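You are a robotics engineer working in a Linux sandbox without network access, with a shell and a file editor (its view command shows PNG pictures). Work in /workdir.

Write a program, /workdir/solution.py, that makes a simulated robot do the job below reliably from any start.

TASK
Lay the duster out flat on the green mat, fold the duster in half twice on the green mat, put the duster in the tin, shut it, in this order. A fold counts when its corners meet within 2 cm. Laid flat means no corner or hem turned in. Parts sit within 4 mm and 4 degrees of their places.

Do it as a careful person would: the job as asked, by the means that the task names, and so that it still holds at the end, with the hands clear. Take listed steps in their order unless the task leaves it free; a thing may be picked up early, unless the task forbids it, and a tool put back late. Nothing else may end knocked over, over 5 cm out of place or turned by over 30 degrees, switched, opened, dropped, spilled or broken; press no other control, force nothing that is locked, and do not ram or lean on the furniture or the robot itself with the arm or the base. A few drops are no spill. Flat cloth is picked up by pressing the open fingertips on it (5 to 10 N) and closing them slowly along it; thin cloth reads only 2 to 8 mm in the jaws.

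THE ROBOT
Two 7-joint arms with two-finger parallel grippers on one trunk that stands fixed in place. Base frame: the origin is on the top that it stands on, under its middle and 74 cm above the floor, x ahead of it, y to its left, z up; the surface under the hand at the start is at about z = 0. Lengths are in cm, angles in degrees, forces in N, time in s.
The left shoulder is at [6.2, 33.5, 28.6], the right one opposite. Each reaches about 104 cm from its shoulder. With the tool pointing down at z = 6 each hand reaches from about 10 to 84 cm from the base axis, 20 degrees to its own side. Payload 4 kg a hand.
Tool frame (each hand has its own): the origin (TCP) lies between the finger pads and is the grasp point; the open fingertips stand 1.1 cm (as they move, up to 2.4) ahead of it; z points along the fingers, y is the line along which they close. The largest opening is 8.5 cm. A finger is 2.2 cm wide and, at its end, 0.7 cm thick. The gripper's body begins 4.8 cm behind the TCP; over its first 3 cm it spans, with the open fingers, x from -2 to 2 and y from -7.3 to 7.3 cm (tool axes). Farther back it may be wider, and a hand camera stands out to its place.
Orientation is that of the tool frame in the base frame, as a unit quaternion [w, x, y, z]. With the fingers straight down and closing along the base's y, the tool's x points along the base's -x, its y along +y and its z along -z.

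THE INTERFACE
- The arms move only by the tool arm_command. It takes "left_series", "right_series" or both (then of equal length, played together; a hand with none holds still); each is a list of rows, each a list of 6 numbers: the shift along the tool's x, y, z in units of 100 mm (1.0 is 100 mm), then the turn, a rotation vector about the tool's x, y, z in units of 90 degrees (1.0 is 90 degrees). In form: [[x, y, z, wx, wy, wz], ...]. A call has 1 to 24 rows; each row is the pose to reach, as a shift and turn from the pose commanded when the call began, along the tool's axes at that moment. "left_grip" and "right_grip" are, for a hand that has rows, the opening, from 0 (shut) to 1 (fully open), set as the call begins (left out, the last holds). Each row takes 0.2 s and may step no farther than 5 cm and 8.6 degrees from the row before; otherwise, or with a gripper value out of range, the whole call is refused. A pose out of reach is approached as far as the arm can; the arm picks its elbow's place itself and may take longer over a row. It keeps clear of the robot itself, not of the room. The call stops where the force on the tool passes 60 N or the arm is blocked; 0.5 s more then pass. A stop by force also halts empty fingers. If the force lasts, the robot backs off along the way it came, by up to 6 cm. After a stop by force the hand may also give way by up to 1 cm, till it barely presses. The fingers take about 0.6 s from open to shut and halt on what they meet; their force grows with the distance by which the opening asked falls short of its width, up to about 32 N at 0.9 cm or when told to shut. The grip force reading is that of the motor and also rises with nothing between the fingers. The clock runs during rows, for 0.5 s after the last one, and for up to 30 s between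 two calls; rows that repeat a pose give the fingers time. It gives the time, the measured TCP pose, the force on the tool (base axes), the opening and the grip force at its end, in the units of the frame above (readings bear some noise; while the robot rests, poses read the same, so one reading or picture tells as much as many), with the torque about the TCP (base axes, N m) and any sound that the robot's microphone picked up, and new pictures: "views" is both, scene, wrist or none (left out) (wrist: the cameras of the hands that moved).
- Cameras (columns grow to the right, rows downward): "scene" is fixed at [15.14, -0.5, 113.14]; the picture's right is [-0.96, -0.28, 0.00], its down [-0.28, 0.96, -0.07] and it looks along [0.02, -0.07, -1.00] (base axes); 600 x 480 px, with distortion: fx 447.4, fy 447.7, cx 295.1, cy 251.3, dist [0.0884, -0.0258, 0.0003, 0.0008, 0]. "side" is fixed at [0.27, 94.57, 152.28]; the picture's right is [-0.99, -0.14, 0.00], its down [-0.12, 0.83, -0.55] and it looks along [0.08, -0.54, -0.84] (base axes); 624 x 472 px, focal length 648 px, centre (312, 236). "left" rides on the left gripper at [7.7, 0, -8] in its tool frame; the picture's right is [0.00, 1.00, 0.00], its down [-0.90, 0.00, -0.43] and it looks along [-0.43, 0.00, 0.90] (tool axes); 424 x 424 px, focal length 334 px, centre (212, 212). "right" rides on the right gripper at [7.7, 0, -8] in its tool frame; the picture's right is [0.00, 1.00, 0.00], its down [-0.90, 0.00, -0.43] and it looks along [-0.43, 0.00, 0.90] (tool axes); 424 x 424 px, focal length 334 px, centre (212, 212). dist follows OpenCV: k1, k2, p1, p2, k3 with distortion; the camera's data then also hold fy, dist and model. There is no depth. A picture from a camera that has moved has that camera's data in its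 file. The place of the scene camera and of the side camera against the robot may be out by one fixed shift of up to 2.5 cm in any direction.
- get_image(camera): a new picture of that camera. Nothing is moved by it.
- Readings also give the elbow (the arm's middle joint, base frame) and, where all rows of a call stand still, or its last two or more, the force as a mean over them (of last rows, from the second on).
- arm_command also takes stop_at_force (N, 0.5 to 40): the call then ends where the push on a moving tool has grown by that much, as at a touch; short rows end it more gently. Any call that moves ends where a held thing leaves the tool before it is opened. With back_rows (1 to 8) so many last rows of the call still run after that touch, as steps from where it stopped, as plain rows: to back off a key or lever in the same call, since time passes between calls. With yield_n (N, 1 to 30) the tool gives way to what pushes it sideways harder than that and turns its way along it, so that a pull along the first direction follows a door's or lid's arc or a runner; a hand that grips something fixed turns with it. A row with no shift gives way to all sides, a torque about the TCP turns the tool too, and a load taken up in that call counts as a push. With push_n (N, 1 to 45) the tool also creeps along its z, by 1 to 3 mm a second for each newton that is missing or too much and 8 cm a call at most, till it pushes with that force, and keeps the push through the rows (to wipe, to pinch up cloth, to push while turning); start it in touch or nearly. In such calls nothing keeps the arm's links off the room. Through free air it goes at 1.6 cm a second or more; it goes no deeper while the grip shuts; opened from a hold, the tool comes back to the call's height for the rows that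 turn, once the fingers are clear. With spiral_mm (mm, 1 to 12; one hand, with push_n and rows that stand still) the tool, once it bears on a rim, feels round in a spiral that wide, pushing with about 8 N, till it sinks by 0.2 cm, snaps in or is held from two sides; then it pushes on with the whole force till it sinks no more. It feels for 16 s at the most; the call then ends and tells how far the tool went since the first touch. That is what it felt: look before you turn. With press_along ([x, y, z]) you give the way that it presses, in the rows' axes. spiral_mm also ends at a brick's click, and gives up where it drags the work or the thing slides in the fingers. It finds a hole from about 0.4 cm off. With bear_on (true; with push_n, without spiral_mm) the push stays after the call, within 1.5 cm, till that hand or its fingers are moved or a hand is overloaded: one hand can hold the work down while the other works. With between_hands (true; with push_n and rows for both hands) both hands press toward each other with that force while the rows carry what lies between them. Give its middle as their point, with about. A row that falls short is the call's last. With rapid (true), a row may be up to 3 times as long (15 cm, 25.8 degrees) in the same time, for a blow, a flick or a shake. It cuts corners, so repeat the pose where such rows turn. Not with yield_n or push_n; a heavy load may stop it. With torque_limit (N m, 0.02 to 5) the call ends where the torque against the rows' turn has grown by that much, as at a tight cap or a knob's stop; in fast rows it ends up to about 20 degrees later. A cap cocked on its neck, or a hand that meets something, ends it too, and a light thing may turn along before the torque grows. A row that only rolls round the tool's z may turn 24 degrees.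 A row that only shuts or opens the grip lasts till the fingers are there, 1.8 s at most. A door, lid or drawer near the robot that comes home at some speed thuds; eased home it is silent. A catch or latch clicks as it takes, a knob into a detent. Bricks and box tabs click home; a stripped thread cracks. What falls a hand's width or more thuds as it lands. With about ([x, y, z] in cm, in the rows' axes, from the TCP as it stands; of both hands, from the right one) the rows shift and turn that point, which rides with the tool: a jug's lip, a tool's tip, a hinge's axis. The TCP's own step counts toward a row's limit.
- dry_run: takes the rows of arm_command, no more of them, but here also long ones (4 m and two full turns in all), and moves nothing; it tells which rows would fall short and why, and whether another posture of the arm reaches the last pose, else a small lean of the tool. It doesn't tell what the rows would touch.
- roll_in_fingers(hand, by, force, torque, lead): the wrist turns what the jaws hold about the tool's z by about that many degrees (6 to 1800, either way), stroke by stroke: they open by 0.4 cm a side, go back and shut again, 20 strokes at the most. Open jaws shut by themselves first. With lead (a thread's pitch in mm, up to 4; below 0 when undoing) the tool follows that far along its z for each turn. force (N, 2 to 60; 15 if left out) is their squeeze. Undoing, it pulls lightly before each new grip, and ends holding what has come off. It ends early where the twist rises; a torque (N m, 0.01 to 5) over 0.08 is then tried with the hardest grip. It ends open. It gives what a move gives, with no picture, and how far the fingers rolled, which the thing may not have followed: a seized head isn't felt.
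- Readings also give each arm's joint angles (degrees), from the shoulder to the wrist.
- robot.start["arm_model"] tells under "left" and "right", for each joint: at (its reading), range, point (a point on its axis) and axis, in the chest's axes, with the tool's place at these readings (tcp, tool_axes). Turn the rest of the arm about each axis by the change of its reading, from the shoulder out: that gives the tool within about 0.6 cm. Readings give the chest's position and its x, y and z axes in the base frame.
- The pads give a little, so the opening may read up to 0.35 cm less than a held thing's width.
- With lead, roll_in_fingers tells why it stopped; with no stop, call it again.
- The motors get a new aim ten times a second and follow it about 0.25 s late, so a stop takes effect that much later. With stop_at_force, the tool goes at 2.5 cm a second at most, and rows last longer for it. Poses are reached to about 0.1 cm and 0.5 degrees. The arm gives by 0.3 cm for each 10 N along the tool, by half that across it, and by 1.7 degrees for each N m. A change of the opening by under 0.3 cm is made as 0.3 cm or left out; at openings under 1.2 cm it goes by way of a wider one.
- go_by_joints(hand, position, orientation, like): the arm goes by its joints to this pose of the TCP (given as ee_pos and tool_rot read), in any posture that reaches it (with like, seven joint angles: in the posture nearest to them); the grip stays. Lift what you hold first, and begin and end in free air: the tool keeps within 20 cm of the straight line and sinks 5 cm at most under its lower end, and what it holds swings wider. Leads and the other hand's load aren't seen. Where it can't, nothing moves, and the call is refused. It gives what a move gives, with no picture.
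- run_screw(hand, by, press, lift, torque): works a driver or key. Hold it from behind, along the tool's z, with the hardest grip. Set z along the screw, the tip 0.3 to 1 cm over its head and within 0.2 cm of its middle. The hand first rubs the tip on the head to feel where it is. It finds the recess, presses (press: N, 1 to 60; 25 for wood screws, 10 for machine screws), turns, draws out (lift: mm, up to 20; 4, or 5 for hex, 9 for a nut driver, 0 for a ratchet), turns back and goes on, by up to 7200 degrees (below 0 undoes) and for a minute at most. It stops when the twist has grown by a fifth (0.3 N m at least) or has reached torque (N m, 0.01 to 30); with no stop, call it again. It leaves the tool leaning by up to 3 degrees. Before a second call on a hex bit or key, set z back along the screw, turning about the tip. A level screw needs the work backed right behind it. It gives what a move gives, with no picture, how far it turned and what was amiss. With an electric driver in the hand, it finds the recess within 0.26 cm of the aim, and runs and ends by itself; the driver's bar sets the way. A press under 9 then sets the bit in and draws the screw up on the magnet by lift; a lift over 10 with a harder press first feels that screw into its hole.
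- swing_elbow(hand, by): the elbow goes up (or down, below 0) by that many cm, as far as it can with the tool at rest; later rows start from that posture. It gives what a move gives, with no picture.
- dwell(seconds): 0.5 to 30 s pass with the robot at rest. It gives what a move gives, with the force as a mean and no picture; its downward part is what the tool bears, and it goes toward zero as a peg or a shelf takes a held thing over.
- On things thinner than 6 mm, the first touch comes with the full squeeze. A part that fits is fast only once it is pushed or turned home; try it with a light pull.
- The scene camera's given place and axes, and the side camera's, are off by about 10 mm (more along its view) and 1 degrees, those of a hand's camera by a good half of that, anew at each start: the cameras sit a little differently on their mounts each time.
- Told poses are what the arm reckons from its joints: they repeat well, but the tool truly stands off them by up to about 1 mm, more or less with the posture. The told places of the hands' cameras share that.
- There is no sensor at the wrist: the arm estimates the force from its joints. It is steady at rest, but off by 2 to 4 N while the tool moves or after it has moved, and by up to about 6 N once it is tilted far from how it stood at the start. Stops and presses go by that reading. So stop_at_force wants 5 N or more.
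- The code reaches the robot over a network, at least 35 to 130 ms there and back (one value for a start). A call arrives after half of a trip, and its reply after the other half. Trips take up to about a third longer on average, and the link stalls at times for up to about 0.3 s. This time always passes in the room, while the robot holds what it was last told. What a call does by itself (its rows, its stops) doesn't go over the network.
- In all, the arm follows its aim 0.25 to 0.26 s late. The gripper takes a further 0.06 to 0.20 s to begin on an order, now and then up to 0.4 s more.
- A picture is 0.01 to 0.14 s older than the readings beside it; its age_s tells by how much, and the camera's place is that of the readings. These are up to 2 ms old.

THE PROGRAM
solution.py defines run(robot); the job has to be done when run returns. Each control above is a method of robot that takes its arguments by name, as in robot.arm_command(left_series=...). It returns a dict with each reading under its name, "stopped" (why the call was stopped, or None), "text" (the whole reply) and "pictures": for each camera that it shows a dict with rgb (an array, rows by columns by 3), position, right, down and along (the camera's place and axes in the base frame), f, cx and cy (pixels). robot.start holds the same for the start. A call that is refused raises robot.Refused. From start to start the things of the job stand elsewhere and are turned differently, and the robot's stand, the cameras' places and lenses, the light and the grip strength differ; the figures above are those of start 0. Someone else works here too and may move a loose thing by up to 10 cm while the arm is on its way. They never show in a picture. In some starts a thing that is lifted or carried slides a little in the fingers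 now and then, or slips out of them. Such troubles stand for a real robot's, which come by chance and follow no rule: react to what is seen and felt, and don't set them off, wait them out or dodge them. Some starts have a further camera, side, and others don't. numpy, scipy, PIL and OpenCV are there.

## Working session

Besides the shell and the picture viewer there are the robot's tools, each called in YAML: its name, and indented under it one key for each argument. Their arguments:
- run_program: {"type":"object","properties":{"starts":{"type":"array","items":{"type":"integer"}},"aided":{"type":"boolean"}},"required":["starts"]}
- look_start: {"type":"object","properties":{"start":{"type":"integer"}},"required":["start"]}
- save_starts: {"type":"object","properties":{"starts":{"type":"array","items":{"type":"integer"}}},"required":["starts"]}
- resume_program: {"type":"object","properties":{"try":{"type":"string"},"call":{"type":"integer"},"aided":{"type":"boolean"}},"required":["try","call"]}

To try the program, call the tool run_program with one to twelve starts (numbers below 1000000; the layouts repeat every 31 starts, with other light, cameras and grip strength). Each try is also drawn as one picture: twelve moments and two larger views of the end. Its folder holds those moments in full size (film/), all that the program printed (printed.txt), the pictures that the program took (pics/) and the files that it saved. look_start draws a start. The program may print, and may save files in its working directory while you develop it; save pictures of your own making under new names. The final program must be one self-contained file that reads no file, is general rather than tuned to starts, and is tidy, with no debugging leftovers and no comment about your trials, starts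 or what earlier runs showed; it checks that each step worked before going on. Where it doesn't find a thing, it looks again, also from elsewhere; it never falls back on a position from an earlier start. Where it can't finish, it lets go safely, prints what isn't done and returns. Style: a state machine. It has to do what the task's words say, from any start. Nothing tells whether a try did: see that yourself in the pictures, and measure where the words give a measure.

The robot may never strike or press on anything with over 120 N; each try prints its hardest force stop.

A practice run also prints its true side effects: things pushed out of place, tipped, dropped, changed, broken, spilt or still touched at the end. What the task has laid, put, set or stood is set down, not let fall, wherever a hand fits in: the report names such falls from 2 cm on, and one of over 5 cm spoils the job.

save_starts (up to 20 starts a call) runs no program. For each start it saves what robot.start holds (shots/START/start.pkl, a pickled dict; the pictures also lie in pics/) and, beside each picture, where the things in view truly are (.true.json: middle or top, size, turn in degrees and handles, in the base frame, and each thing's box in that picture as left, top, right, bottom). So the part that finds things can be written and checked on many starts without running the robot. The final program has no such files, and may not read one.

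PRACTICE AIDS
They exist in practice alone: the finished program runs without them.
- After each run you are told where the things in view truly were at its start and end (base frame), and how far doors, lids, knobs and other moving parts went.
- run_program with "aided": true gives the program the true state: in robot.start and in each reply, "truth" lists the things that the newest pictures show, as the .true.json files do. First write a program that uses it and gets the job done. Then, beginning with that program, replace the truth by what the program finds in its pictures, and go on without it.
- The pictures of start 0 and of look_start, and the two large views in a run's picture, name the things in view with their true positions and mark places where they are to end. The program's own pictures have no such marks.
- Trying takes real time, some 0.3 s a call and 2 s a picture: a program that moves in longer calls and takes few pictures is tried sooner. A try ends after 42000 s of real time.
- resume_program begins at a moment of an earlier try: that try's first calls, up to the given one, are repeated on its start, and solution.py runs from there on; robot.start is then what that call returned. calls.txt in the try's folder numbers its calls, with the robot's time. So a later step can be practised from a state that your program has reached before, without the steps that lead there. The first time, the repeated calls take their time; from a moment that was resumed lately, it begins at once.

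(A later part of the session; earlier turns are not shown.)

```bash
cd /workdir; cat dev/flat.py dev/cloth.py; cat st.py
```

```text
# ---------------------------------------------------------------- laying flat

POSTS = (((6, 33), 4.7), ((0, 0), 5.4), ((6, -33), 4.7))
# The edge that the fingers hold ends so far ahead of them.
FLOP = 4.5
# Distance before the end and height of the hands on their way down; the lower hem first skims the table.
LAY_PATH = ((32, 30), (31, 24.8), (26, 23.2), (21, 20), (15, 15), (8, 9), (2.5, 4.2), (0, 2.0))
# Places against the mat's middle, each with the height at which hanging cloth passes it.
DRAG_PATH = (((6, -22), 38), ((9, -10), 25), ((15, 1), 13), ((16.7, 15), 4.5))


def spare(sheet, mat):
    """How far (cm) a sheet lies inside the mat and off the robot's feet."""
    feet = [sheet.outside(np.array(centre)) - radius for centre, radius in POSTS]
    return min(0.5 - mat.outside(sheet.corners()).max(), *feet)


def resting_place(sheet, mat):
    """The place on the mat that has room for a sheet and takes the least turning."""
    def cost(v):
        room = min(spare(Rect(v[:2], v[2], sheet.size), mat), 1.5)
        return ((v[2] - sheet.yaw) / 40)**2 + dist(v[:2], sheet.centre) / 200 - room

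    starts = [np.r_[mat.centre, sheet.yaw + turn] for turn in (-30, 0, 30)]
    fits = [minimize(cost, v, method="Nelder-Mead", options={"initial_simplex": v + np.eye(4, 3) * 3, "xatol": 0.05})
            for v in starts]
    v = min(fits, key=lambda fit: fit.fun).x
    return Rect(v[:2], v[2], sheet.size)


class Spreader:
    """Opens the duster and places it on the mat."""

    def __init__(self, hands):
        self.hands, self.arms, self.scene = hands, hands.arms, hands.scene

    def trail(self, hand, inward, hanging):
        """Draws the cloth that one hand holds over the mat, so that it trails behind and opens."""
        start = self.arms.where(hand)
        route, place, facing = [start + UP * max((38 if hanging else 4) - start[2], 0)], start[:2], inward
        for spot, z in DRAG_PATH[0 if hanging else 1:]:
            spot = self.scene.mat.at(*spot)
            facing = nearest(heading(place - spot) if len(route) > hanging else self.scene.mat.yaw - 105, facing)
            yaw = start[3] + facing - inward
            route.append(pose(spot, z if hanging else 4.5, yaw + roll_excess(hand, spot, yaw)))
            place = spot
        self.hands.carry({hand: route + [route[-1] + pose(3.5 * unit(facing), -3.3, 0)]})
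        self.arms.hold([hand], 2, grip={hand: 3.0})
        self.hands.lift(hand)

    def drag(self, outline, attempt):
        """Takes the duster by one point and trails it: flat where it lies before the mat, else hanging."""
        mat, tin = self.scene.mat, self.scene.tin
        way = unit(mat.yaw + 75)
        tips = outline.tips + [outline.farthest(heading(way) + turn) for turn in (0, -90, 180, 90)]
        hanging = attempt > 1 or (outline.centre - mat.centre) @ way > -15 or tin.outside(outline.rim).min() < 0.5
        if tin.outside(outline.centre) < 0:
            tips = [Tip(tin.centre - ON_TOP.depth * unit(tin.yaw), tin.yaw, 0)]
            self.scene.mind(self.scene.lid)
        plans = []
        for tip in tips:
            later = [(mat.at(*DRAG_PATH[-1][0]), nearest(mat.yaw - 97 - tip.inward, 0))]
            hand, p, cost = self.hands.nearer_hand(tip, ON_TOP, later, "left")
            plans.append((cost - 3 * tip.quality - (0 if hanging else tip.place @ way), hand, p, tip))
        plans.sort(key=lambda plan: plan[0])
        _, hand, p, tip = plans[attempt % 2 if hanging and len(plans) > 1 else 0]
        self.scene.park(OTHER[hand])
        self.hands.take(hand, p, tip, ON_TOP, outline)
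        self.trail(hand, tip.inward, hanging)
        self.scene.mind(tin, self.scene.lid)
        self.scene.duster = mat.at(11, -2)

    def plan_lay(self, outline, gentle, skip):
        """A pair of tips to lift the duster by: the best but for skip, or None if there is none."""
        tips = outline.tips + [outline.farthest(direction) for direction in range(0, 360, 45)]
        lines = []
        for right, left in product(tips, repeat=2):
            line = left.place - right.place
            along, length = nearest(heading(line), 45), np.linalg.norm(line)
            if 12 < length < SIDE + 2 and -55 < along < 130:
                side = np.sign(cross(line, outline.centre - right.place))
                askew = nearest(np.array([right.inward - side * 45, left.inward - side * 135]), along) - along
                merit = (right.quality + 0.1) * (left.quality + 0.1) * np.exp(-askew @ askew / 60**2)
                whole_hem = 0.15 + np.exp(-((outline.between(right.place, left.place) - HEM) / 2.2)**2)
                merit *= whole_hem * min(length / SIDE, 1)**2 * (1 if side > 0 else 0.4)
                lines.append((merit, along, {"left": left, "right": right}))
        plans = []
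        for merit, along, tips in sorted(lines, key=lambda line: -line[0])[:8]:
            pinches, later, sheet = {}, {}, self.laying_place()
            for hand, side in zip(HANDS, (1, -1)):
                off = nearest(along + 90 + side * 90 - tips[hand].inward, 0)
                square = tips[hand].quality > 0.3 and 15 < abs(off) < 85 and not gentle
                pinches[hand] = AT_CORNER._replace(askew=45 * np.sign(off)) if square else ON_TOP._replace(askew=off)
                later[hand] = [(sheet.at(side * (12.8 - pinches[hand].aside), SIDE / 2), sheet.yaw - along + off - pinches[hand].askew)]
            pair = Pair(self.hands, tips, pinches, later)
            if pair.cost < 14:
                plans.append((merit * np.exp(-pair.cost / 8), pair))
        return sorted(plans, key=lambda plan: -plan[0])[skip % len(plans)][1] if plans else None

    def laying_place(self):
        """Where both hands have room to lay the duster down: over the mat's far edge."""
        return Rect(self.scene.mat.at(8, -3.5), self.scene.mat.yaw + 14, SIDE)

    def lay(self, outline, pair):
        """Lifts the duster by two tips till it hangs, stretches it and trails it down."""
        sheet, along = self.laying_place(), pair.along
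        pair.take(outline)
        taut = SIDE - 0.8 - sum(pinch.aside for pinch in pair.pinches.values())
        pair.span = min(pair.span, taut - 4)
        pair.go([(pair.middle, 5, pair.along, 0)])
        for hand in HANDS:
            pair.yaws[hand] += nearest(along - pair.tips[hand].inward - pair.pinches[hand].askew, 0, 180) + pair.along - along
        stops = [(sheet.at(0, SIDE / 2 - FLOP - before), z, sheet.yaw, 0) for before, z in LAY_PATH]
        pair.go([(pair.middle, 20, pair.along, 0), (sheet.at(2, -12), 34, sheet.yaw, 0)])
        pair.stretch(taut)
        pair.go(stops[:1])
        pair.go(stops[1:], step=1.8)
        pair.release(5.0)
        self.scene.duster = sheet.centre

    def tug(self, outline, tip, shift, turn=0.0, curl=0.0, depth=PRESSING.depth):
        """Slides a tip along under the pressing fingertips, then strokes outward over what curls up there."""
        arms, end = self.arms, tip.place + shift + depth * unit(tip.inward + turn)
        hand, p, _ = self.hands.nearer_hand(tip, PRESSING._replace(depth=depth), [(end, turn)], "right")
        self.scene.park(OTHER[hand])
        self.hands.compare(self.hands.hover(hand, p, PRESSING.opening), outline)
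        push = arms.bear_on(hand, p, PRESSING.opening, PRESSING.push) + PRESSING.push
        rows = arms.steer({hand: turned(arms.where(hand), end, turn)}, fixed_end=False)
        arms.press(hand, arms.trace(rows, 0.9, 6)[hand], push)
        if curl:
            raised = arms.where(hand) + 0.75 * UP
            stroke = arms.trace({hand: [raised, raised - pose((depth + curl) * unit(tip.inward), 0, 0)]}, 0.9)
            arms.play({hand: stroke[hand][:1 + np.cumprod(arms.margin(stroke)[1:] > 0.8).sum()]})
        self.hands.lift(hand)
        self.scene.duster = outline.centre + shift / 2

    def smooth(self, outline, sheet, tips, skip):
        """Draws the duster out where it falls shortest, at a corner or at the middle of a side.

        A ridge or a curl is drawn out at its own end. What is tucked under unrolls when the other end is drawn away.
        """
        plain = np.array([tip.quality for tip in tips])
        plain = np.r_[plain, (plain + np.roll(plain, 1)) / 2]
        tips = tips + [Tip(outline.rim_toward(outline.centre, way), way + 180, 0) for way in sheet.yaw + np.arange(0, 360, 90)]
        short = np.repeat([DIAGONAL, SIDE], 4) / 2 - [dist(tip.place, outline.centre) for tip in tips]
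        opposite = [2, 3, 0, 1, 6, 7, 4, 5]
        across = short + short[opposite]
        tucked = (across > 2.8) & (np.minimum(plain, plain[opposite]) < 0.5)
        costs = [self.hands.nearer_hand(tip, PRESSING, (), "right")[2] / 4 + 0.3 * unit(tip.inward)[1] for tip in tips]
        k = np.argsort(costs - across - np.where(tucked, 2 * plain, short / 2))[skip % len(tips)]
        unrolling = tucked[k] and plain[k] > plain[opposite[k]]
        pull, curl = (across[k] + 1.5, 0) if unrolling else (across[k], np.clip(across[k], 0.5, 3))
        self.tug(outline, tips[k], -pull * unit(tips[k].inward), curl=curl)

    def rub_out(self, outline, tip):
        """Unrolls a corner whose very tip is turned under: rubs it inward, then draws it out by the freed tip."""
        way = 2.8 * unit(tip.inward)
        self.tug(outline, tip, way, depth=0.8)
        self.tug(outline, Tip(tip.place + way / 2, tip.inward, 0), -1.2 * way, depth=1.2)

    def place(self, outline, sheet, tips):
        """Slides the flat duster wholly onto the mat, by the corner that has the longest way out."""
        goal = resting_place(sheet, self.scene.mat)
        shifts = goal.corners() - [tip.place for tip in tips]
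        k = np.argmin([shift @ unit(tip.inward) - np.linalg.norm(shift) / 2 for shift, tip in zip(shifts, tips)])
        self.tug(outline, tips[k], shifts[k], goal.yaw - sheet.yaw)


# ---------------------------------------------------------------- the duster's outline

SIDE = 27.8
HEM, DIAGONAL = 27.3, 39.1
FOLDED = SIDE / 2 + 0.2
RIM_STEP = 0.1


class Tip:
    """A point of the outline that juts out; quality tells how much it looks like a plain corner."""

    def __init__(self, place, inward, quality):
        self.place, self.inward, self.quality = place, inward, quality


def line_through(points):
    """Middle of points and their direction, from the first to the last."""
    middle = points.mean(0)
    along = np.linalg.svd(points - middle, full_matrices=False)[2][0]
    return middle, along * np.sign(along @ (points[-1] - points[0]))


def cross(a, b):
    return a[..., 0] * b[..., 1] - a[..., 1] * b[..., 0]


class Outline(Chart):
    """The duster as seen from above: its rim, anticlockwise in even steps, and its tips."""

    def __init__(self, sights, centre, reach, z=0.3):
        super().__init__(sights, "yellow", centre, reach, RIM_STEP, z)
        self.keep_largest(RIM_STEP)
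        self.tips, self.open = [], np.zeros(len(self.rim), bool)
        if self.area > 4:
            rim = gaussian_filter1d(self.rim[::-1], 1.5, axis=0, mode="wrap")
            walked = np.r_[0, np.linalg.norm(np.diff(rim, axis=0), axis=1).cumsum()]
            self.rim = np.c_[tuple(np.interp(np.arange(0, walked[-1], RIM_STEP), walked, c) for c in rim.T)]
            self.open = self.read(cv2.erode(np.uint8(self.seen | self.mask), self.disc(0.4), borderValue=0), self.rim) > 0
            self.centre = self.xy[self.mask].mean(0)
            self.find_tips()

    def stretch(self, first, last):
        return np.arange(first, last) % len(self.rim)

    def find_tips(self):
        before, after = self.rim - np.roll(self.rim, 12, 0), np.roll(self.rim, -12, 0) - self.rim
        turn = np.degrees(np.arctan2(cross(before, after), (before * after).sum(1)))
        for i in np.flatnonzero((turn > 32) & (turn == maximum_filter1d(turn, 25, mode="wrap"))):
            if not self.open[self.stretch(i - 20, i + 20)].all():
                continue
            (a, to_tip), (b, away) = (line_through(self.rim[self.stretch(i + k, i + k + 17)]) for k in (-21, 5))
            angle = 180 - np.degrees(np.arctan2(cross(to_tip, away), to_tip @ away))
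            apex = a + to_tip * cross(b - a, away) / max(cross(to_tip, away), 0.2)
            blunt = np.linalg.norm(self.rim[self.stretch(i - 5, i + 6)] - apex, axis=1).min()
            quality = np.exp(-((angle - 88) / 26)**2 - (max(blunt - 0.2, 0) / 0.3)**2)
            self.tips.append(Tip(apex if blunt < 0.4 else self.rim[i], heading(away - to_tip), quality))

    def fit(self, size):
        """The rectangle of a size whose sides follow most of the outline without cutting through it."""
        rim, half = self.rim[self.open | (self.open.sum() < 30)][::3], np.asarray(size) / 2
        tries = []
        for yaw in range(0, 180, 2):
            axes = np.array([unit(yaw), unit(yaw + 90)])
            along = self.rim @ axes.T
            tries += [Rect(np.array(c) @ axes, yaw, size) for c in product(*zip(along.min(0) + half, along.max(0) - half))]
        gaps = np.array([rect.outside(rim) for rect in tries])
        best = tries[(np.exp(-(gaps / 0.5)**2) - 2 * (gaps > 0.8)).sum(1).argmax()]
        v = least_squares(lambda v: Rect(v[:2], v[2], size).outside(rim), np.r_[best.centre, best.yaw],
                          loss="cauchy", f_scale=0.3, max_nfev=20).x
        return Rect(v[:2], v[2], size)

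    def tip_near(self, place, within):
        """The most corner-like tip near a place, if there is one."""
        return max((t for t in self.tips if dist(t.place, place) < within), key=lambda t: t.quality, default=None)

    def corner_tips(self, rect):
        """The tips at a rectangle's corners; where none is seen, the corner or the outline's nearest point stands in."""
        tips = []
        for k, corner in enumerate(rect.corners()):
            tip, gaps = self.tip_near(corner, 3.5), np.linalg.norm(self.rim - corner, axis=1)
            place = tip.place if tip else self.rim[gaps.argmin()] if self.open[gaps.argmin()] else corner
            tips.append(Tip(place, rect.yaw + 225 + 90 * k, tip.quality + 0.01 if tip else 0))
        return tips

    def share(self, rect):
        """The duster's area against a rectangle's, counting what is hidden of the rectangle as covered."""
        hidden = ~self.seen & ~self.mask & (rect.outside(self.xy) < 0)
        return (self.area + hidden.sum() * self.cell**2) / rect.size.prod()

    def farthest(self, direction):
        """The point of the outline that lies farthest in a direction."""
        place = self.rim[(self.rim @ unit(direction)).argmax()]
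        return Tip(place, heading(self.centre - place), 0)

    def rim_toward(self, place, direction):
        """Where a line from a place inside the outline leaves it."""
        offsets = self.rim - place
        return self.rim[(offsets @ unit(direction) / np.linalg.norm(offsets, axis=1)).argmax()]

    def between(self, a, b):
        """The length of the rim between two places on it, the shorter way round."""
        steps = abs(np.subtract(*(np.linalg.norm(self.rim - place, axis=1).argmin() for place in (a, b))))
        return min(steps, len(self.rim) - steps) * RIM_STEP

    def misfit(self, rect):
        """How far (cm) the outline falls short of a rectangle at the most, and how far it juts out of it."""
        gaps = rect.outside(self.rim[self.open])
        return -gaps.min(initial=0), gaps.max(initial=0)

    def flaws(self, tips):
        """By how much (cm) the diagonals between four tips fall short, and the outline bulges beyond them."""
        corners = np.array([tip.place for tip in tips])
        sides = np.roll(corners, -1, 0) - corners
        beyond = cross(self.rim[self.open][:, None] - corners, sides) / np.maximum(np.linalg.norm(sides, axis=1), 1)
        return DIAGONAL - np.linalg.norm(corners[:2] - corners[2:], axis=1).min(), beyond.max(initial=0)

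    def differs(self, earlier):
        """Whether this outline, as far as it is seen, is not where an earlier one was."""
        rims = [self.rim[self.open][::5], earlier.rim[earlier.open][::5]]
        rims[1] = rims[1][self.read(cv2.erode(np.uint8(self.seen), self.disc(1.0)), rims[1]) > 0]
        rims[0] = rims[0][earlier.read(cv2.erode(np.uint8(earlier.seen), self.disc(1.0)), rims[0]) > 0]
        if not len(self.rim):
            return True
        gaps = np.hstack([np.linalg.norm(a[:, None] - b[::3], axis=-1).min(1) for a, b in zip(rims, (earlier.rim, self.rim))])
        return len(gaps) > 0 and np.mean(gaps > 1.5) > 0.35
# st.py SIZE COLS run[:from-to] ...: top-down picture at each find_duster, labelled with what followed
from off import *
import pickle,os
size,cols=int(sys.argv[1]),int(sys.argv[2]); cx,cy,reach=map(float,os.environ.get('A','20,14,27').split(',')); ims=[]
for run in sys.argv[3:]:
    lo,hi=0,9999
    if ':' in run: run,r=run.split(':'); lo,hi=map(int,r.split('-'))
    st=pickle.load(open(sorted(glob.glob(f'runs/{run}/state*.pk'))[-1],'rb')); items=[]; n=0; pics=[]; last=None
    for l in open(f'runs/{run}/log.txt'):
        m=re.match(r'(\d+) \w+ t=',l)
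        if m:
            n=int(m[1])
            if "'wrist'" in l: pics.append(n)
        if l.startswith('STATE'): pics=[]
        if l.startswith('== find_duster'): last=[pics[-1],[],re.search(r'Outline\((a\S+)',l)[1]]; items.append(last)
        if last and re.match(r'>> (drag|lay|tug|\w+)|STATE (fold|check|stow|put)|PRINT',l) and l.split()[1] not in('take','trail','stretch','release','let_go','move_tin'): last[1].append(l.split()[1][:8] if l[0]!='P' else '!')
    for n,acts,area in items:
        if not lo<=n<=hi: continue
        d=ld(run,n); r=R0(); r.start=d; a=Arms(r); c=[k for k in d['pictures'] if k in HANDS][0]; p=d['pictures'][c]
        s=Sight(p,st['gains'][c],st['fixes'][c],((),()),a.width(c)); s.rgb=p['rgb']; t={t['name']:t for t in d.get('truth',[])}.get('duster')
        o=Outline([s],(cx,cy) if not t or t['centre'][1]>-8 else t['centre'][:2],reach); o.rim=o.rim[:0]
        ims.append(draw(s,o,t and np.array(t['own_corners']),f"{run[9:]}.{n} {t and t['lies_open']} {area} {' '.join(acts)}",size))
    if os.environ.get('R'):
        while len(ims)%cols: ims.append(0*ims[0])
show(ims,cols)
```

```bash
cd /workdir; A=18,15,23 python3 st.py 400 4 045_start162:50-250
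```

```text
(no output)
```

View /workdir/m.png

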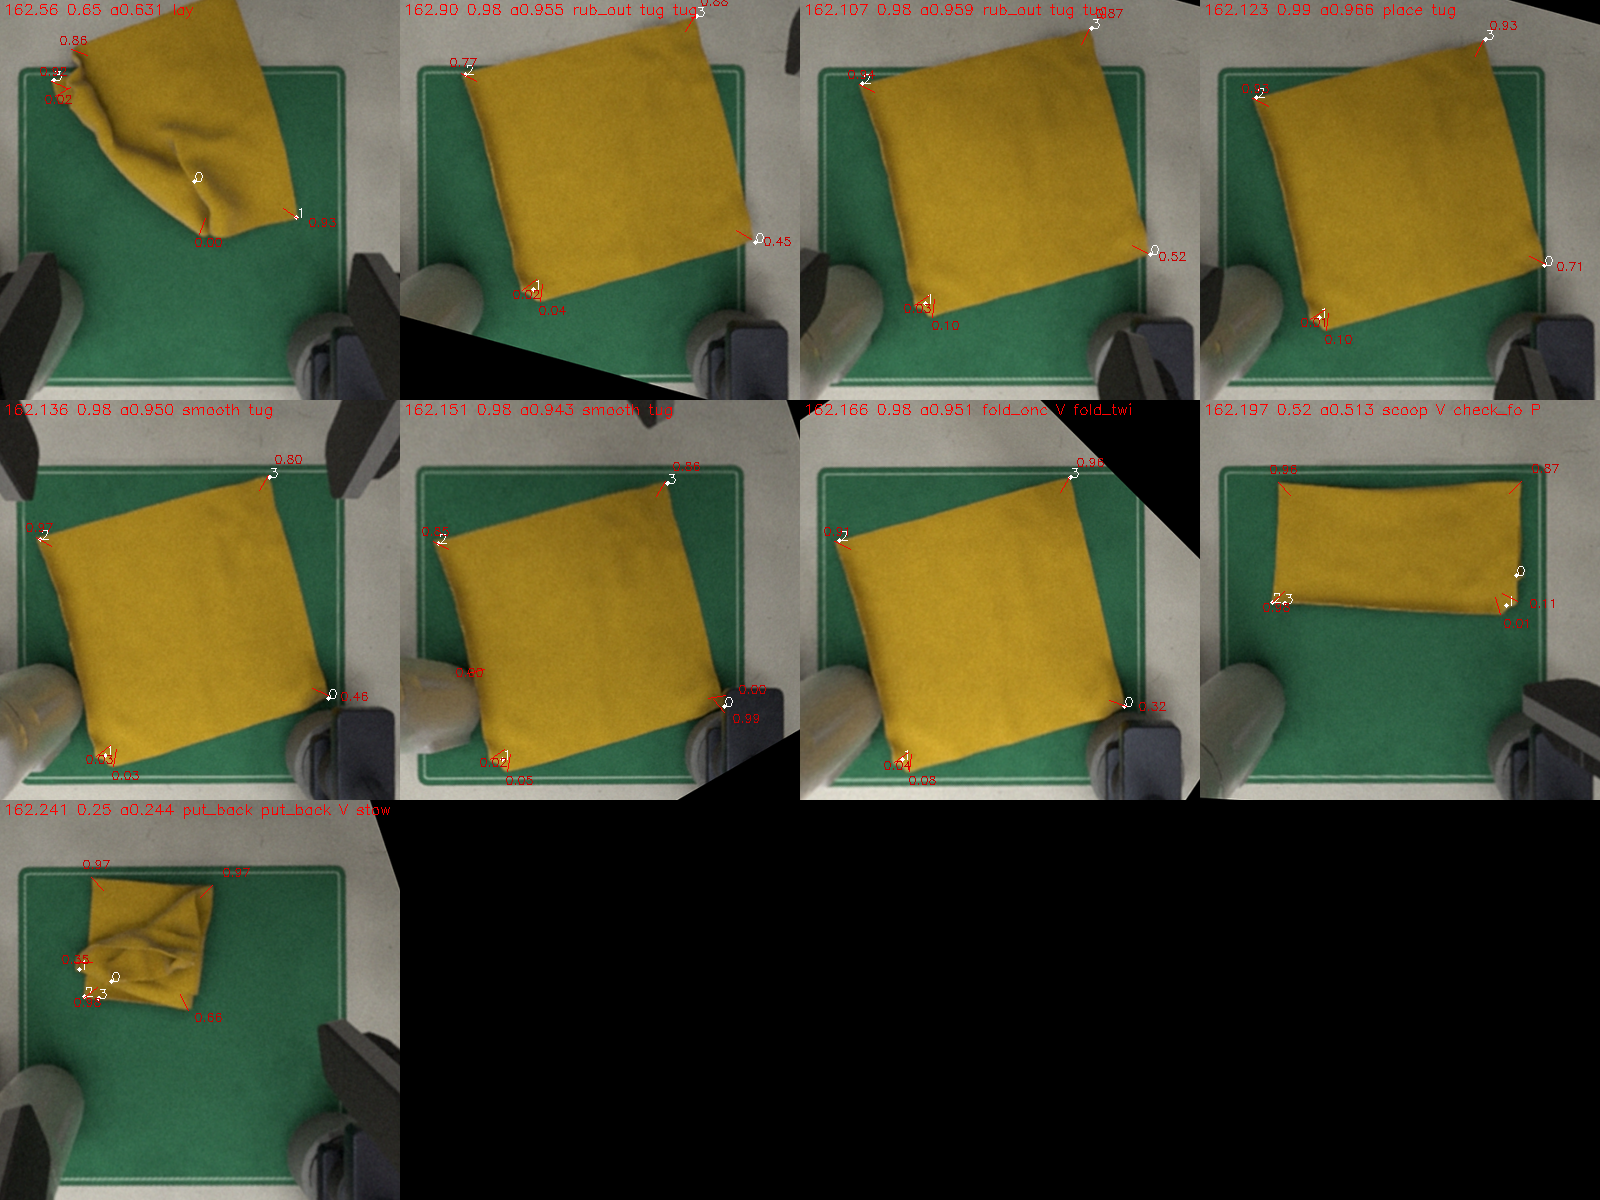

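```bash
cd /workdir; A=18,15,23 python3 st.py 380 5 045_start155:50-300 045_start161:50-130
```

```text
(no output)
```

View /workdir/m.png

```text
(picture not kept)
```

```bash
cd /workdir; grep "STATE\|^>> [dlrsp]\|^== flaws\|^== misfit\|PRINT" runs/045_start155/log.txt | grep -v "stretch\|release" | cut -c1-200 | sed -n 5,70p
```

```text
== flaws [[Tip([15.7, -1.9] 239 q0.39) Tip([3.2, -12.1] 329 q0.00) Tip([5.4, -20.8] 419 q0.00) Tip([15.8, -22.2] 509 q0.00)]] -> [22.96 3.52]
>> drag [. 0]
STATE spread after call 53 t 128.3
== flaws [[Tip([31.4, 32.6] 256 q0.00) Tip([14.1, 18.8] 346 q0.00) Tip([20.3, 2.4] 436 q0.97) Tip([44.4, 16.2] 526 q0.98)]] -> [8.74 1.66]
>> lay [. Pair(c0.1 along30 {left:Tip([44.4, 16.2] 167 q0.97) right:Tip([20.3, 2.4] 72 q0.96)} {left:[39.6, 14.6, 0.3, 32.2, -1.7, -1.1] right:[24.1, 5.7, 0.3, 206.5, 1.8, 0.9]})]
STATE spread after call 88 t 211.6
== flaws [[Tip([32.8, 30.9] 240 q0.89) Tip([5.8, 23.3] 330 q1.00) Tip([13.7, -3.2] 420 q0.95) Tip([38.5, 4.8] 510 q0.03)]] -> [1.57 1.09]
>> rub_out [. Tip([38.5, 4.8] 510 q0.03)]
STATE spread after call 106 t 246.3
== flaws [[Tip([35.1, 29.4] 239 q0.99) Tip([7.9, 22.5] 329 q1.00) Tip([15.0, -3.9] 419 q0.96) Tip([38.6, 1.5] 509 q0.08)]] -> [1.88 2.87]
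>> smooth [. R([24.88, 12.46] 14.2 [27.8, 27.8] t0.0) [Tip([35.1, 29.4] 239 q0.99) Tip([7.9, 22.5] 329 q1.00) Tip([15.0, -3.9] 419 q0.96) Tip([38.6, 1.5] 509 q0.08)] 1]
STATE spread after call 117 t 265.5
== flaws [[Tip([33.6, 30.1] 240 q0.99) Tip([6.4, 23.2] 330 q1.01) Tip([14.2, -3.5] 420 q0.93) Tip([37.4, 2.4] 510 q0.07)]] -> [1.75 2.87]
>> lay [. Pair(c3.8 along14 {left:Tip([33.6, 30.1] -119 q0.98) right:Tip([6.4, 23.2] -28 q1.00)} {left:[29.3, 27.6, 0.4, 6.0, 4.0, 0.4] right:[11.5, 23.5, 0.6, 6.9, 13.9, 1.7]})]
STATE spread after call 154 t 341.9
== flaws [[Tip([33.7, 28.6] 238 q0.84) Tip([6.7, 22.3] 328 q0.98) Tip([13.6, -4.6] 418 q0.99) Tip([36.9, 0.9] 508 q0.05)]] -> [2.06 2.97]
>> lay [. Pair(c2.0 along13 {left:Tip([33.7, 28.6] -116 q0.83) right:Tip([6.7, 22.3] -29 q0.97)} {left:[29.4, 25.8, 0.4, 18.9, 3.8, 1.3] right:[11.7, 22.5, 0.5, 6.3, 8.0, 0.9]})]
STATE spread after call 187 t 411.2
== flaws [[Tip([31.8, 30.0] 239 q0.97) Tip([6.7, 23.4] 329 q0.94) Tip([13.3, -3.9] 419 q0.95) Tip([36.7, 2.2] 509 q0.07)]] -> [2.37 2.93]
>> lay [. Pair(c5.2 along15 {left:Tip([31.8, 30.0] -119 q0.96) right:Tip([6.7, 23.4] -31 q0.93)} {left:[27.5, 27.4, 0.5, 16.3, 9.6, 2.8] right:[11.7, 23.4, 0.6, 4.1, 14.0, 1.0]})]
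STATE spread after call 220 t 485.7
== flaws [[Tip([32.1, 30.3] 226 q0.98) Tip([5.7, 27.2] 316 q0.92) Tip([6.1, 1.9] 406 q0.00) Tip([30.9, 2.2] 496 q0.08)]] -> [3.58 2.94]
>> lay [. Pair(c7.5 along7 {left:Tip([32.1, 30.3] -127 q0.97) right:Tip([5.7, 27.2] -53 q0.91)} {left:[27.5, 28.4, 0.5, 8.2, 9.9, 1.4] right:[10.4, 25.4, 0.8, -17.8, 24.8, -7.9]})]
PRINT ENOUGH
```

```bash
cd /workdir; for s in 155 161 162; do echo $s; awk '/^[0-9]+ [a-z_]+ t=/{n=$1} /^    T/{print n, $0}' runs/045_start$s/log.txt | sed 's/ open.*//; s/,//g; s/    T//' | awk '{k=$0; sub(/^[0-9]+ /,"",k); if(k!=p) print; p=k}' | head -24; done; cat t30.py
```

```text
155
  [[6.0 -10.5 0.1] [10.5 -23.5 0.1] [14.7 -23.5 0.1] [12.4 -1.9 0.3]] top 5.4
2  [[6.0 -10.5 0.1] [10.5 -23.5 0.1] [14.7 -23.5 0.1] [12.4 -1.9 0.3]] top 5.4
57  [[21.9 12.9 0.3] [20.4 2.4 0.5] [44.5 15.9 0.1] [30.7 29.7 0.3]] top 4.6
71  [[21.9 12.9 0.3] [21.1 2.2 1.1] [44.5 15.0 0.1] [30.7 29.7 0.3]] top 4.7
80  [[21.9 12.9 0.3] [22.3 2.6 4.4] [43.3 13.5 4.6] [31.4 30.2 0.3]] top 6.6
81  [[19.5 -5.0 9.1] [17.3 -2.5 33.4] [39.6 3.3 33.7] [36.5 0.9 10.6]] top 36.0
83  [[17.4 -12.6 4.6] [16.8 -13.5 29.5] [41.5 -7.3 29.6] [38.8 -6.6 6.0]] top 31.4
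85  [[14.1 -4.8 0.1] [9.2 17.3 1.6] [33.7 23.9 1.0] [38.7 3.3 1.3]] top 3.6
86  [[14.1 -4.9 0.1] [7.0 21.3 1.8] [33.1 28.4 1.7] [38.7 3.3 1.3]] top 1.9
87  [[13.4 -3.4 0.3] [6.0 23.2 0.9] [32.6 30.4 0.5] [38.0 4.6 1.3]] top 1.9
88  [[13.3 -3.4 0.3] [6.1 23.1 1.2] [32.6 30.3 0.9] [38.0 4.6 1.3]] top 1.9
101  [[13.3 -3.4 0.3] [6.1 23.1 1.2] [32.6 30.3 0.9] [37.1 4.9 1.4]] top 1.6
108  [[14.6 -4.1 0.2] [8.1 22.4 1.1] [34.9 29.0 1.1] [39.7 3.3 1.5]] top 1.6
119  [[13.9 -3.6 0.3] [7.0 23.0 1.3] [33.8 29.7 1.1] [38.7 4.1 1.5]] top 1.6
137  [[12.4 -2.1 0.3] [7.7 23.3 2.8] [33.9 29.9 1.2] [37.7 4.2 1.5]] top 2.8
146  [[12.6 -2.0 0.3] [9.1 24.2 5.8] [32.3 29.2 5.1] [37.8 5.4 1.5]] top 6.4
147  [[17.6 -3.8 7.5] [16.3 0.1 34.2] [39.3 6.3 34.1] [39.9 2.5 9.1]] top 35.3
149  [[16.4 -13.6 3.4] [15.9 -12.2 30.2] [41.2 -4.0 31.0] [41.2 -8.0 4.9]] top 31.1
151  [[14.9 -6.3 0.2] [7.8 20.0 1.9] [33.8 26.9 2.2] [39.5 2.3 1.5]] top 3.2
152  [[14.8 -6.3 0.2] [7.7 20.4 1.2] [33.7 27.7 0.6] [39.4 2.3 1.5]] top 1.5
153  [[13.4 -4.8 0.2] [7.0 22.1 0.5] [33.9 28.1 0.7] [38.4 2.5 1.5]] top 1.5
154  [[13.4 -4.8 0.2] [7.1 22.1 0.7] [33.9 28.1 0.7] [38.4 2.5 1.5]] top 1.5
170  [[12.8 -4.1 0.3] [7.4 21.9 2.5] [33.9 28.4 0.7] [37.8 2.6 1.5]] top 2.6
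179  [[12.3 -2.9 0.4] [8.5 23.1 5.9] [32.8 27.9 5.4] [37.6 3.7 1.5]] top 6.7
161
  [[7.0 -12.4 0.1] [9.1 -23.9 0.1] [10.9 -25.6 0.1] [14.6 -5.8 0.1]] top 4.9
2  [[7.0 -12.4 0.1] [9.1 -23.9 0.1] [10.9 -25.6 0.1] [14.6 -5.8 0.1]] top 4.9
57  [[25.5 14.6 0.3] [15.5 9.5 0.3] [42.4 11.5 0.1] [32.6 28.1 0.7]] top 4.9
71  [[25.5 14.6 0.3] [15.7 8.8 1.3] [42.3 11.2 0.1] [32.6 28.1 0.6]] top 4.9
80  [[25.5 14.6 0.3] [16.6 8.5 4.9] [41.0 10.0 4.5] [32.8 28.2 0.3]] top 6.4
81  [[18.0 -3.8 8.8] [16.9 -2.5 33.6] [39.9 3.0 33.7] [38.0 0.2 10.8]] top 35.6
83  [[17.5 -13.2 4.6] [16.3 -13.7 29.7] [41.5 -7.4 29.7] [38.9 -7.3 6.0]] top 31.3
85  [[14.0 -4.7 0.1] [8.9 17.3 2.0] [34.0 24.4 1.0] [38.9 3.5 0.1]] top 3.4
86  [[14.0 -4.7 0.1] [6.8 21.5 1.5] [33.0 28.5 1.7] [38.9 3.5 0.1]] top 1.7
87  [[12.8 -3.2 0.2] [6.2 23.6 1.0] [32.8 29.9 0.4] [38.1 3.9 0.1]] top 1.4
88  [[12.7 -3.1 0.2] [6.2 23.6 1.1] [32.8 29.8 0.8] [37.9 4.0 0.1]] top 1.6
103  [[12.7 -3.1 0.2] [6.2 23.6 1.1] [32.8 29.8 0.8] [38.1 3.7 0.1]] top 1.6
110  [[14.2 -4.3 0.1] [8.0 22.3 1.1] [34.6 28.6 0.9] [40.7 2.2 0.1]] top 1.6
120  [[7.6 -1.4 0.3] [-1.5 24.6 1.0] [24.6 33.1 0.8] [33.0 7.4 0.3]] top 1.6
137  [[6.5 -0.1 0.3] [-1.2 23.0 0.9] [24.4 33.2 0.9] [32.7 7.3 0.3]] top 2.4
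146  [[12.0 5.4 2.2] [10.9 5.8 2.7] [29.6 26.0 2.6] [30.2 25.2 3.0]] top 16.1
148  [[17.8 1.2 0.4] [18.0 1.1 1.3] [17.6 28.7 1.5] [17.8 28.4 1.2]] top 2.0
149  [[17.8 1.2 0.4] [17.9 1.1 1.3] [17.6 28.7 1.5] [17.8 28.4 1.2]] top 1.9
168  [[18.6 1.0 0.3] [19.0 0.6 1.4] [17.9 28.2 1.5] [17.9 28.2 1.3]] top 1.9
169  [[18.9 1.0 0.4] [19.2 0.6 1.3] [17.9 28.2 1.5] [17.9 28.2 1.3]] top 2.4
170  [[18.6 1.3 1.4] [20.8 1.0 2.0] [17.9 28.2 1.5] [17.9 28.2 1.3]] top 7.1
171  [[18.6 1.2 1.4] [20.8 1.0 2.0] [17.9 28.2 1.5] [17.9 28.2 1.3]] top 7.1
173  [[18.3 1.8 2.9] [19.1 1.5 3.6] [17.9 28.2 1.5] [17.9 28.2 1.3]] top 4.0
174  [[18.4 1.7 2.7] [19.1 1.3 3.5] [17.9 28.2 1.5] [17.9 28.2 1.3]] top 4.0
162
  [[3.7 -15.0 0.1] [9.0 -26.4 0.1] [13.0 -25.5 0.3] [14.0 -2.2 0.5]] top 5.4
2  [[3.7 -15.0 0.1] [9.0 -26.4 0.1] [13.0 -25.5 0.3] [14.0 -2.2 0.5]] top 5.4
56  [[20.1 15.6 0.3] [15.9 3.8 0.4] [42.5 11.2 0.1] [31.7 31.8 0.4]] top 3.9
70  [[20.6 16.3 0.5] [17.1 4.1 3.3] [42.3 10.6 0.1] [31.7 31.8 0.4]] top 3.8
79  [[20.6 16.1 0.3] [17.8 5.1 6.9] [40.8 9.2 4.5] [31.6 31.6 0.3]] top 6.9
80  [[17.6 -0.8 10.3] [16.8 0.2 35.5] [39.8 3.2 33.5] [38.7 1.9 9.3]] top 36.1
82  [[18.0 -10.7 6.1] [16.4 -11.0 31.6] [41.5 -7.1 29.4] [39.5 -6.6 4.9]] top 31.6
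84  [[14.3 -4.5 0.1] [8.6 20.5 3.1] [33.7 24.1 0.8] [40.2 2.9 0.1]] top 3.6
85  [[14.3 -4.5 0.1] [8.0 21.8 0.3] [32.9 28.9 1.4] [40.2 2.9 0.1]] top 1.9
86  [[13.2 -3.0 0.1] [7.7 22.4 0.3] [32.6 30.5 0.6] [39.0 3.7 0.1]] top 1.6
87  [[13.1 -2.9 0.1] [7.7 22.6 0.3] [32.4 30.4 1.0] [39.0 3.9 0.1]] top 1.8
100  [[13.1 -2.9 0.1] [8.1 22.1 0.3] [32.4 30.4 1.0] [39.0 3.9 0.1]] top 2.0
107  [[11.7 -2.3 0.3] [6.1 23.5 0.3] [31.3 30.8 1.0] [37.7 4.4 0.1]] top 1.5
116  [[11.7 -2.3 0.3] [6.8 22.6 0.3] [31.3 30.8 1.0] [37.7 4.4 0.1]] top 2.0
123  [[10.4 -1.7 0.3] [4.4 24.2 0.3] [29.7 31.5 1.0] [36.4 5.1 0.1]] top 1.5
132  [[6.6 0.2 0.3] [0.1 25.8 0.3] [24.9 33.3 1.0] [32.0 7.0 0.3]] top 1.9
147  [[5.7 0.6 0.3] [-0.4 26.2 0.3] [24.5 33.5 1.0] [31.3 7.2 0.3]] top 1.9
161  [[5.7 0.6 0.3] [-0.4 26.2 0.3] [24.8 33.4 1.0] [32.0 6.8 0.3]] top 1.6
180  [[4.4 2.0 0.3] [-0.6 25.7 0.3] [24.8 33.4 1.0] [31.2 6.5 0.3]] top 2.3
189  [[12.7 4.4 4.1] [14.0 5.2 1.5] [29.4 27.1 2.9] [29.5 25.3 2.6]] top 16.3
191  [[21.7 1.6 2.4] [17.3 2.7 0.3] [17.8 29.6 1.3] [17.6 28.2 0.4]] top 2.4
192  [[20.8 1.5 2.5] [17.3 2.7 0.3] [17.7 29.6 1.1] [17.6 28.2 0.4]] top 2.5
209  [[20.6 0.3 1.1] [18.3 2.1 0.3] [18.1 29.0 1.1] [18.0 27.7 0.4]] top 3.2
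210  [[20.9 0.4 1.5] [18.5 2.1 0.3] [18.1 29.0 1.1] [18.0 27.7 0.4]] top 3.7
import sys,glob,re,ast,numpy as np
np.set_printoptions(precision=1,suppress=True,floatmode='fixed',sign=' ')
for r in sys.argv[1:]:
  for d in sorted(glob.glob(f'runs/{r}_start*'),key=lambda s:int(s.split('start')[-1])):
    pend=None
    for l in open(d+'/log.txt'):
        if l.startswith('    T'):
            T=np.array(ast.literal_eval(l[6:l.index(' top')])); op=l.split(' open ')[1].split()[0]
            if pend=='go':
                near=np.argsort(T[:,1])[:2]; far=np.argsort(T[:,1])[2:]
                o=[near[np.argmin(T[near,2])],near[np.argmax(T[near,2])],far[np.argmax(T[far,2])],far[np.argmin(T[far,2])]]
                print(out,'f1',(T[o[1]]-T[o[0]])[:2],(T[o[2]]-T[o[3]])[:2]); pend=None
        if l.startswith('== flaws'): q=[float(x) for x in re.findall(r'q([\d.]+)\)',l)]; fl=l.split('->')[1].strip(); P=np.array(re.findall(r'Tip\(\[(\S+), (\S+)\]',l),float); q=np.array(q)[np.argsort(np.arctan2(*(P-P.mean(0)).T[::-1]))]
        if l.startswith('STATE fold_once'): out=f"{d[5:8]}.{d[14:]:4} q {' '.join(f'{x:.2f}' for x in q)} {fl:12} diag {np.linalg.norm(T[:2]-T[2:],axis=1)} side {np.linalg.norm(T-np.roll(T,1,0),axis=1).min():.1f} {op}"; pend=1
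        if l.startswith('STATE fold_twice') and pend: pend='go'
```

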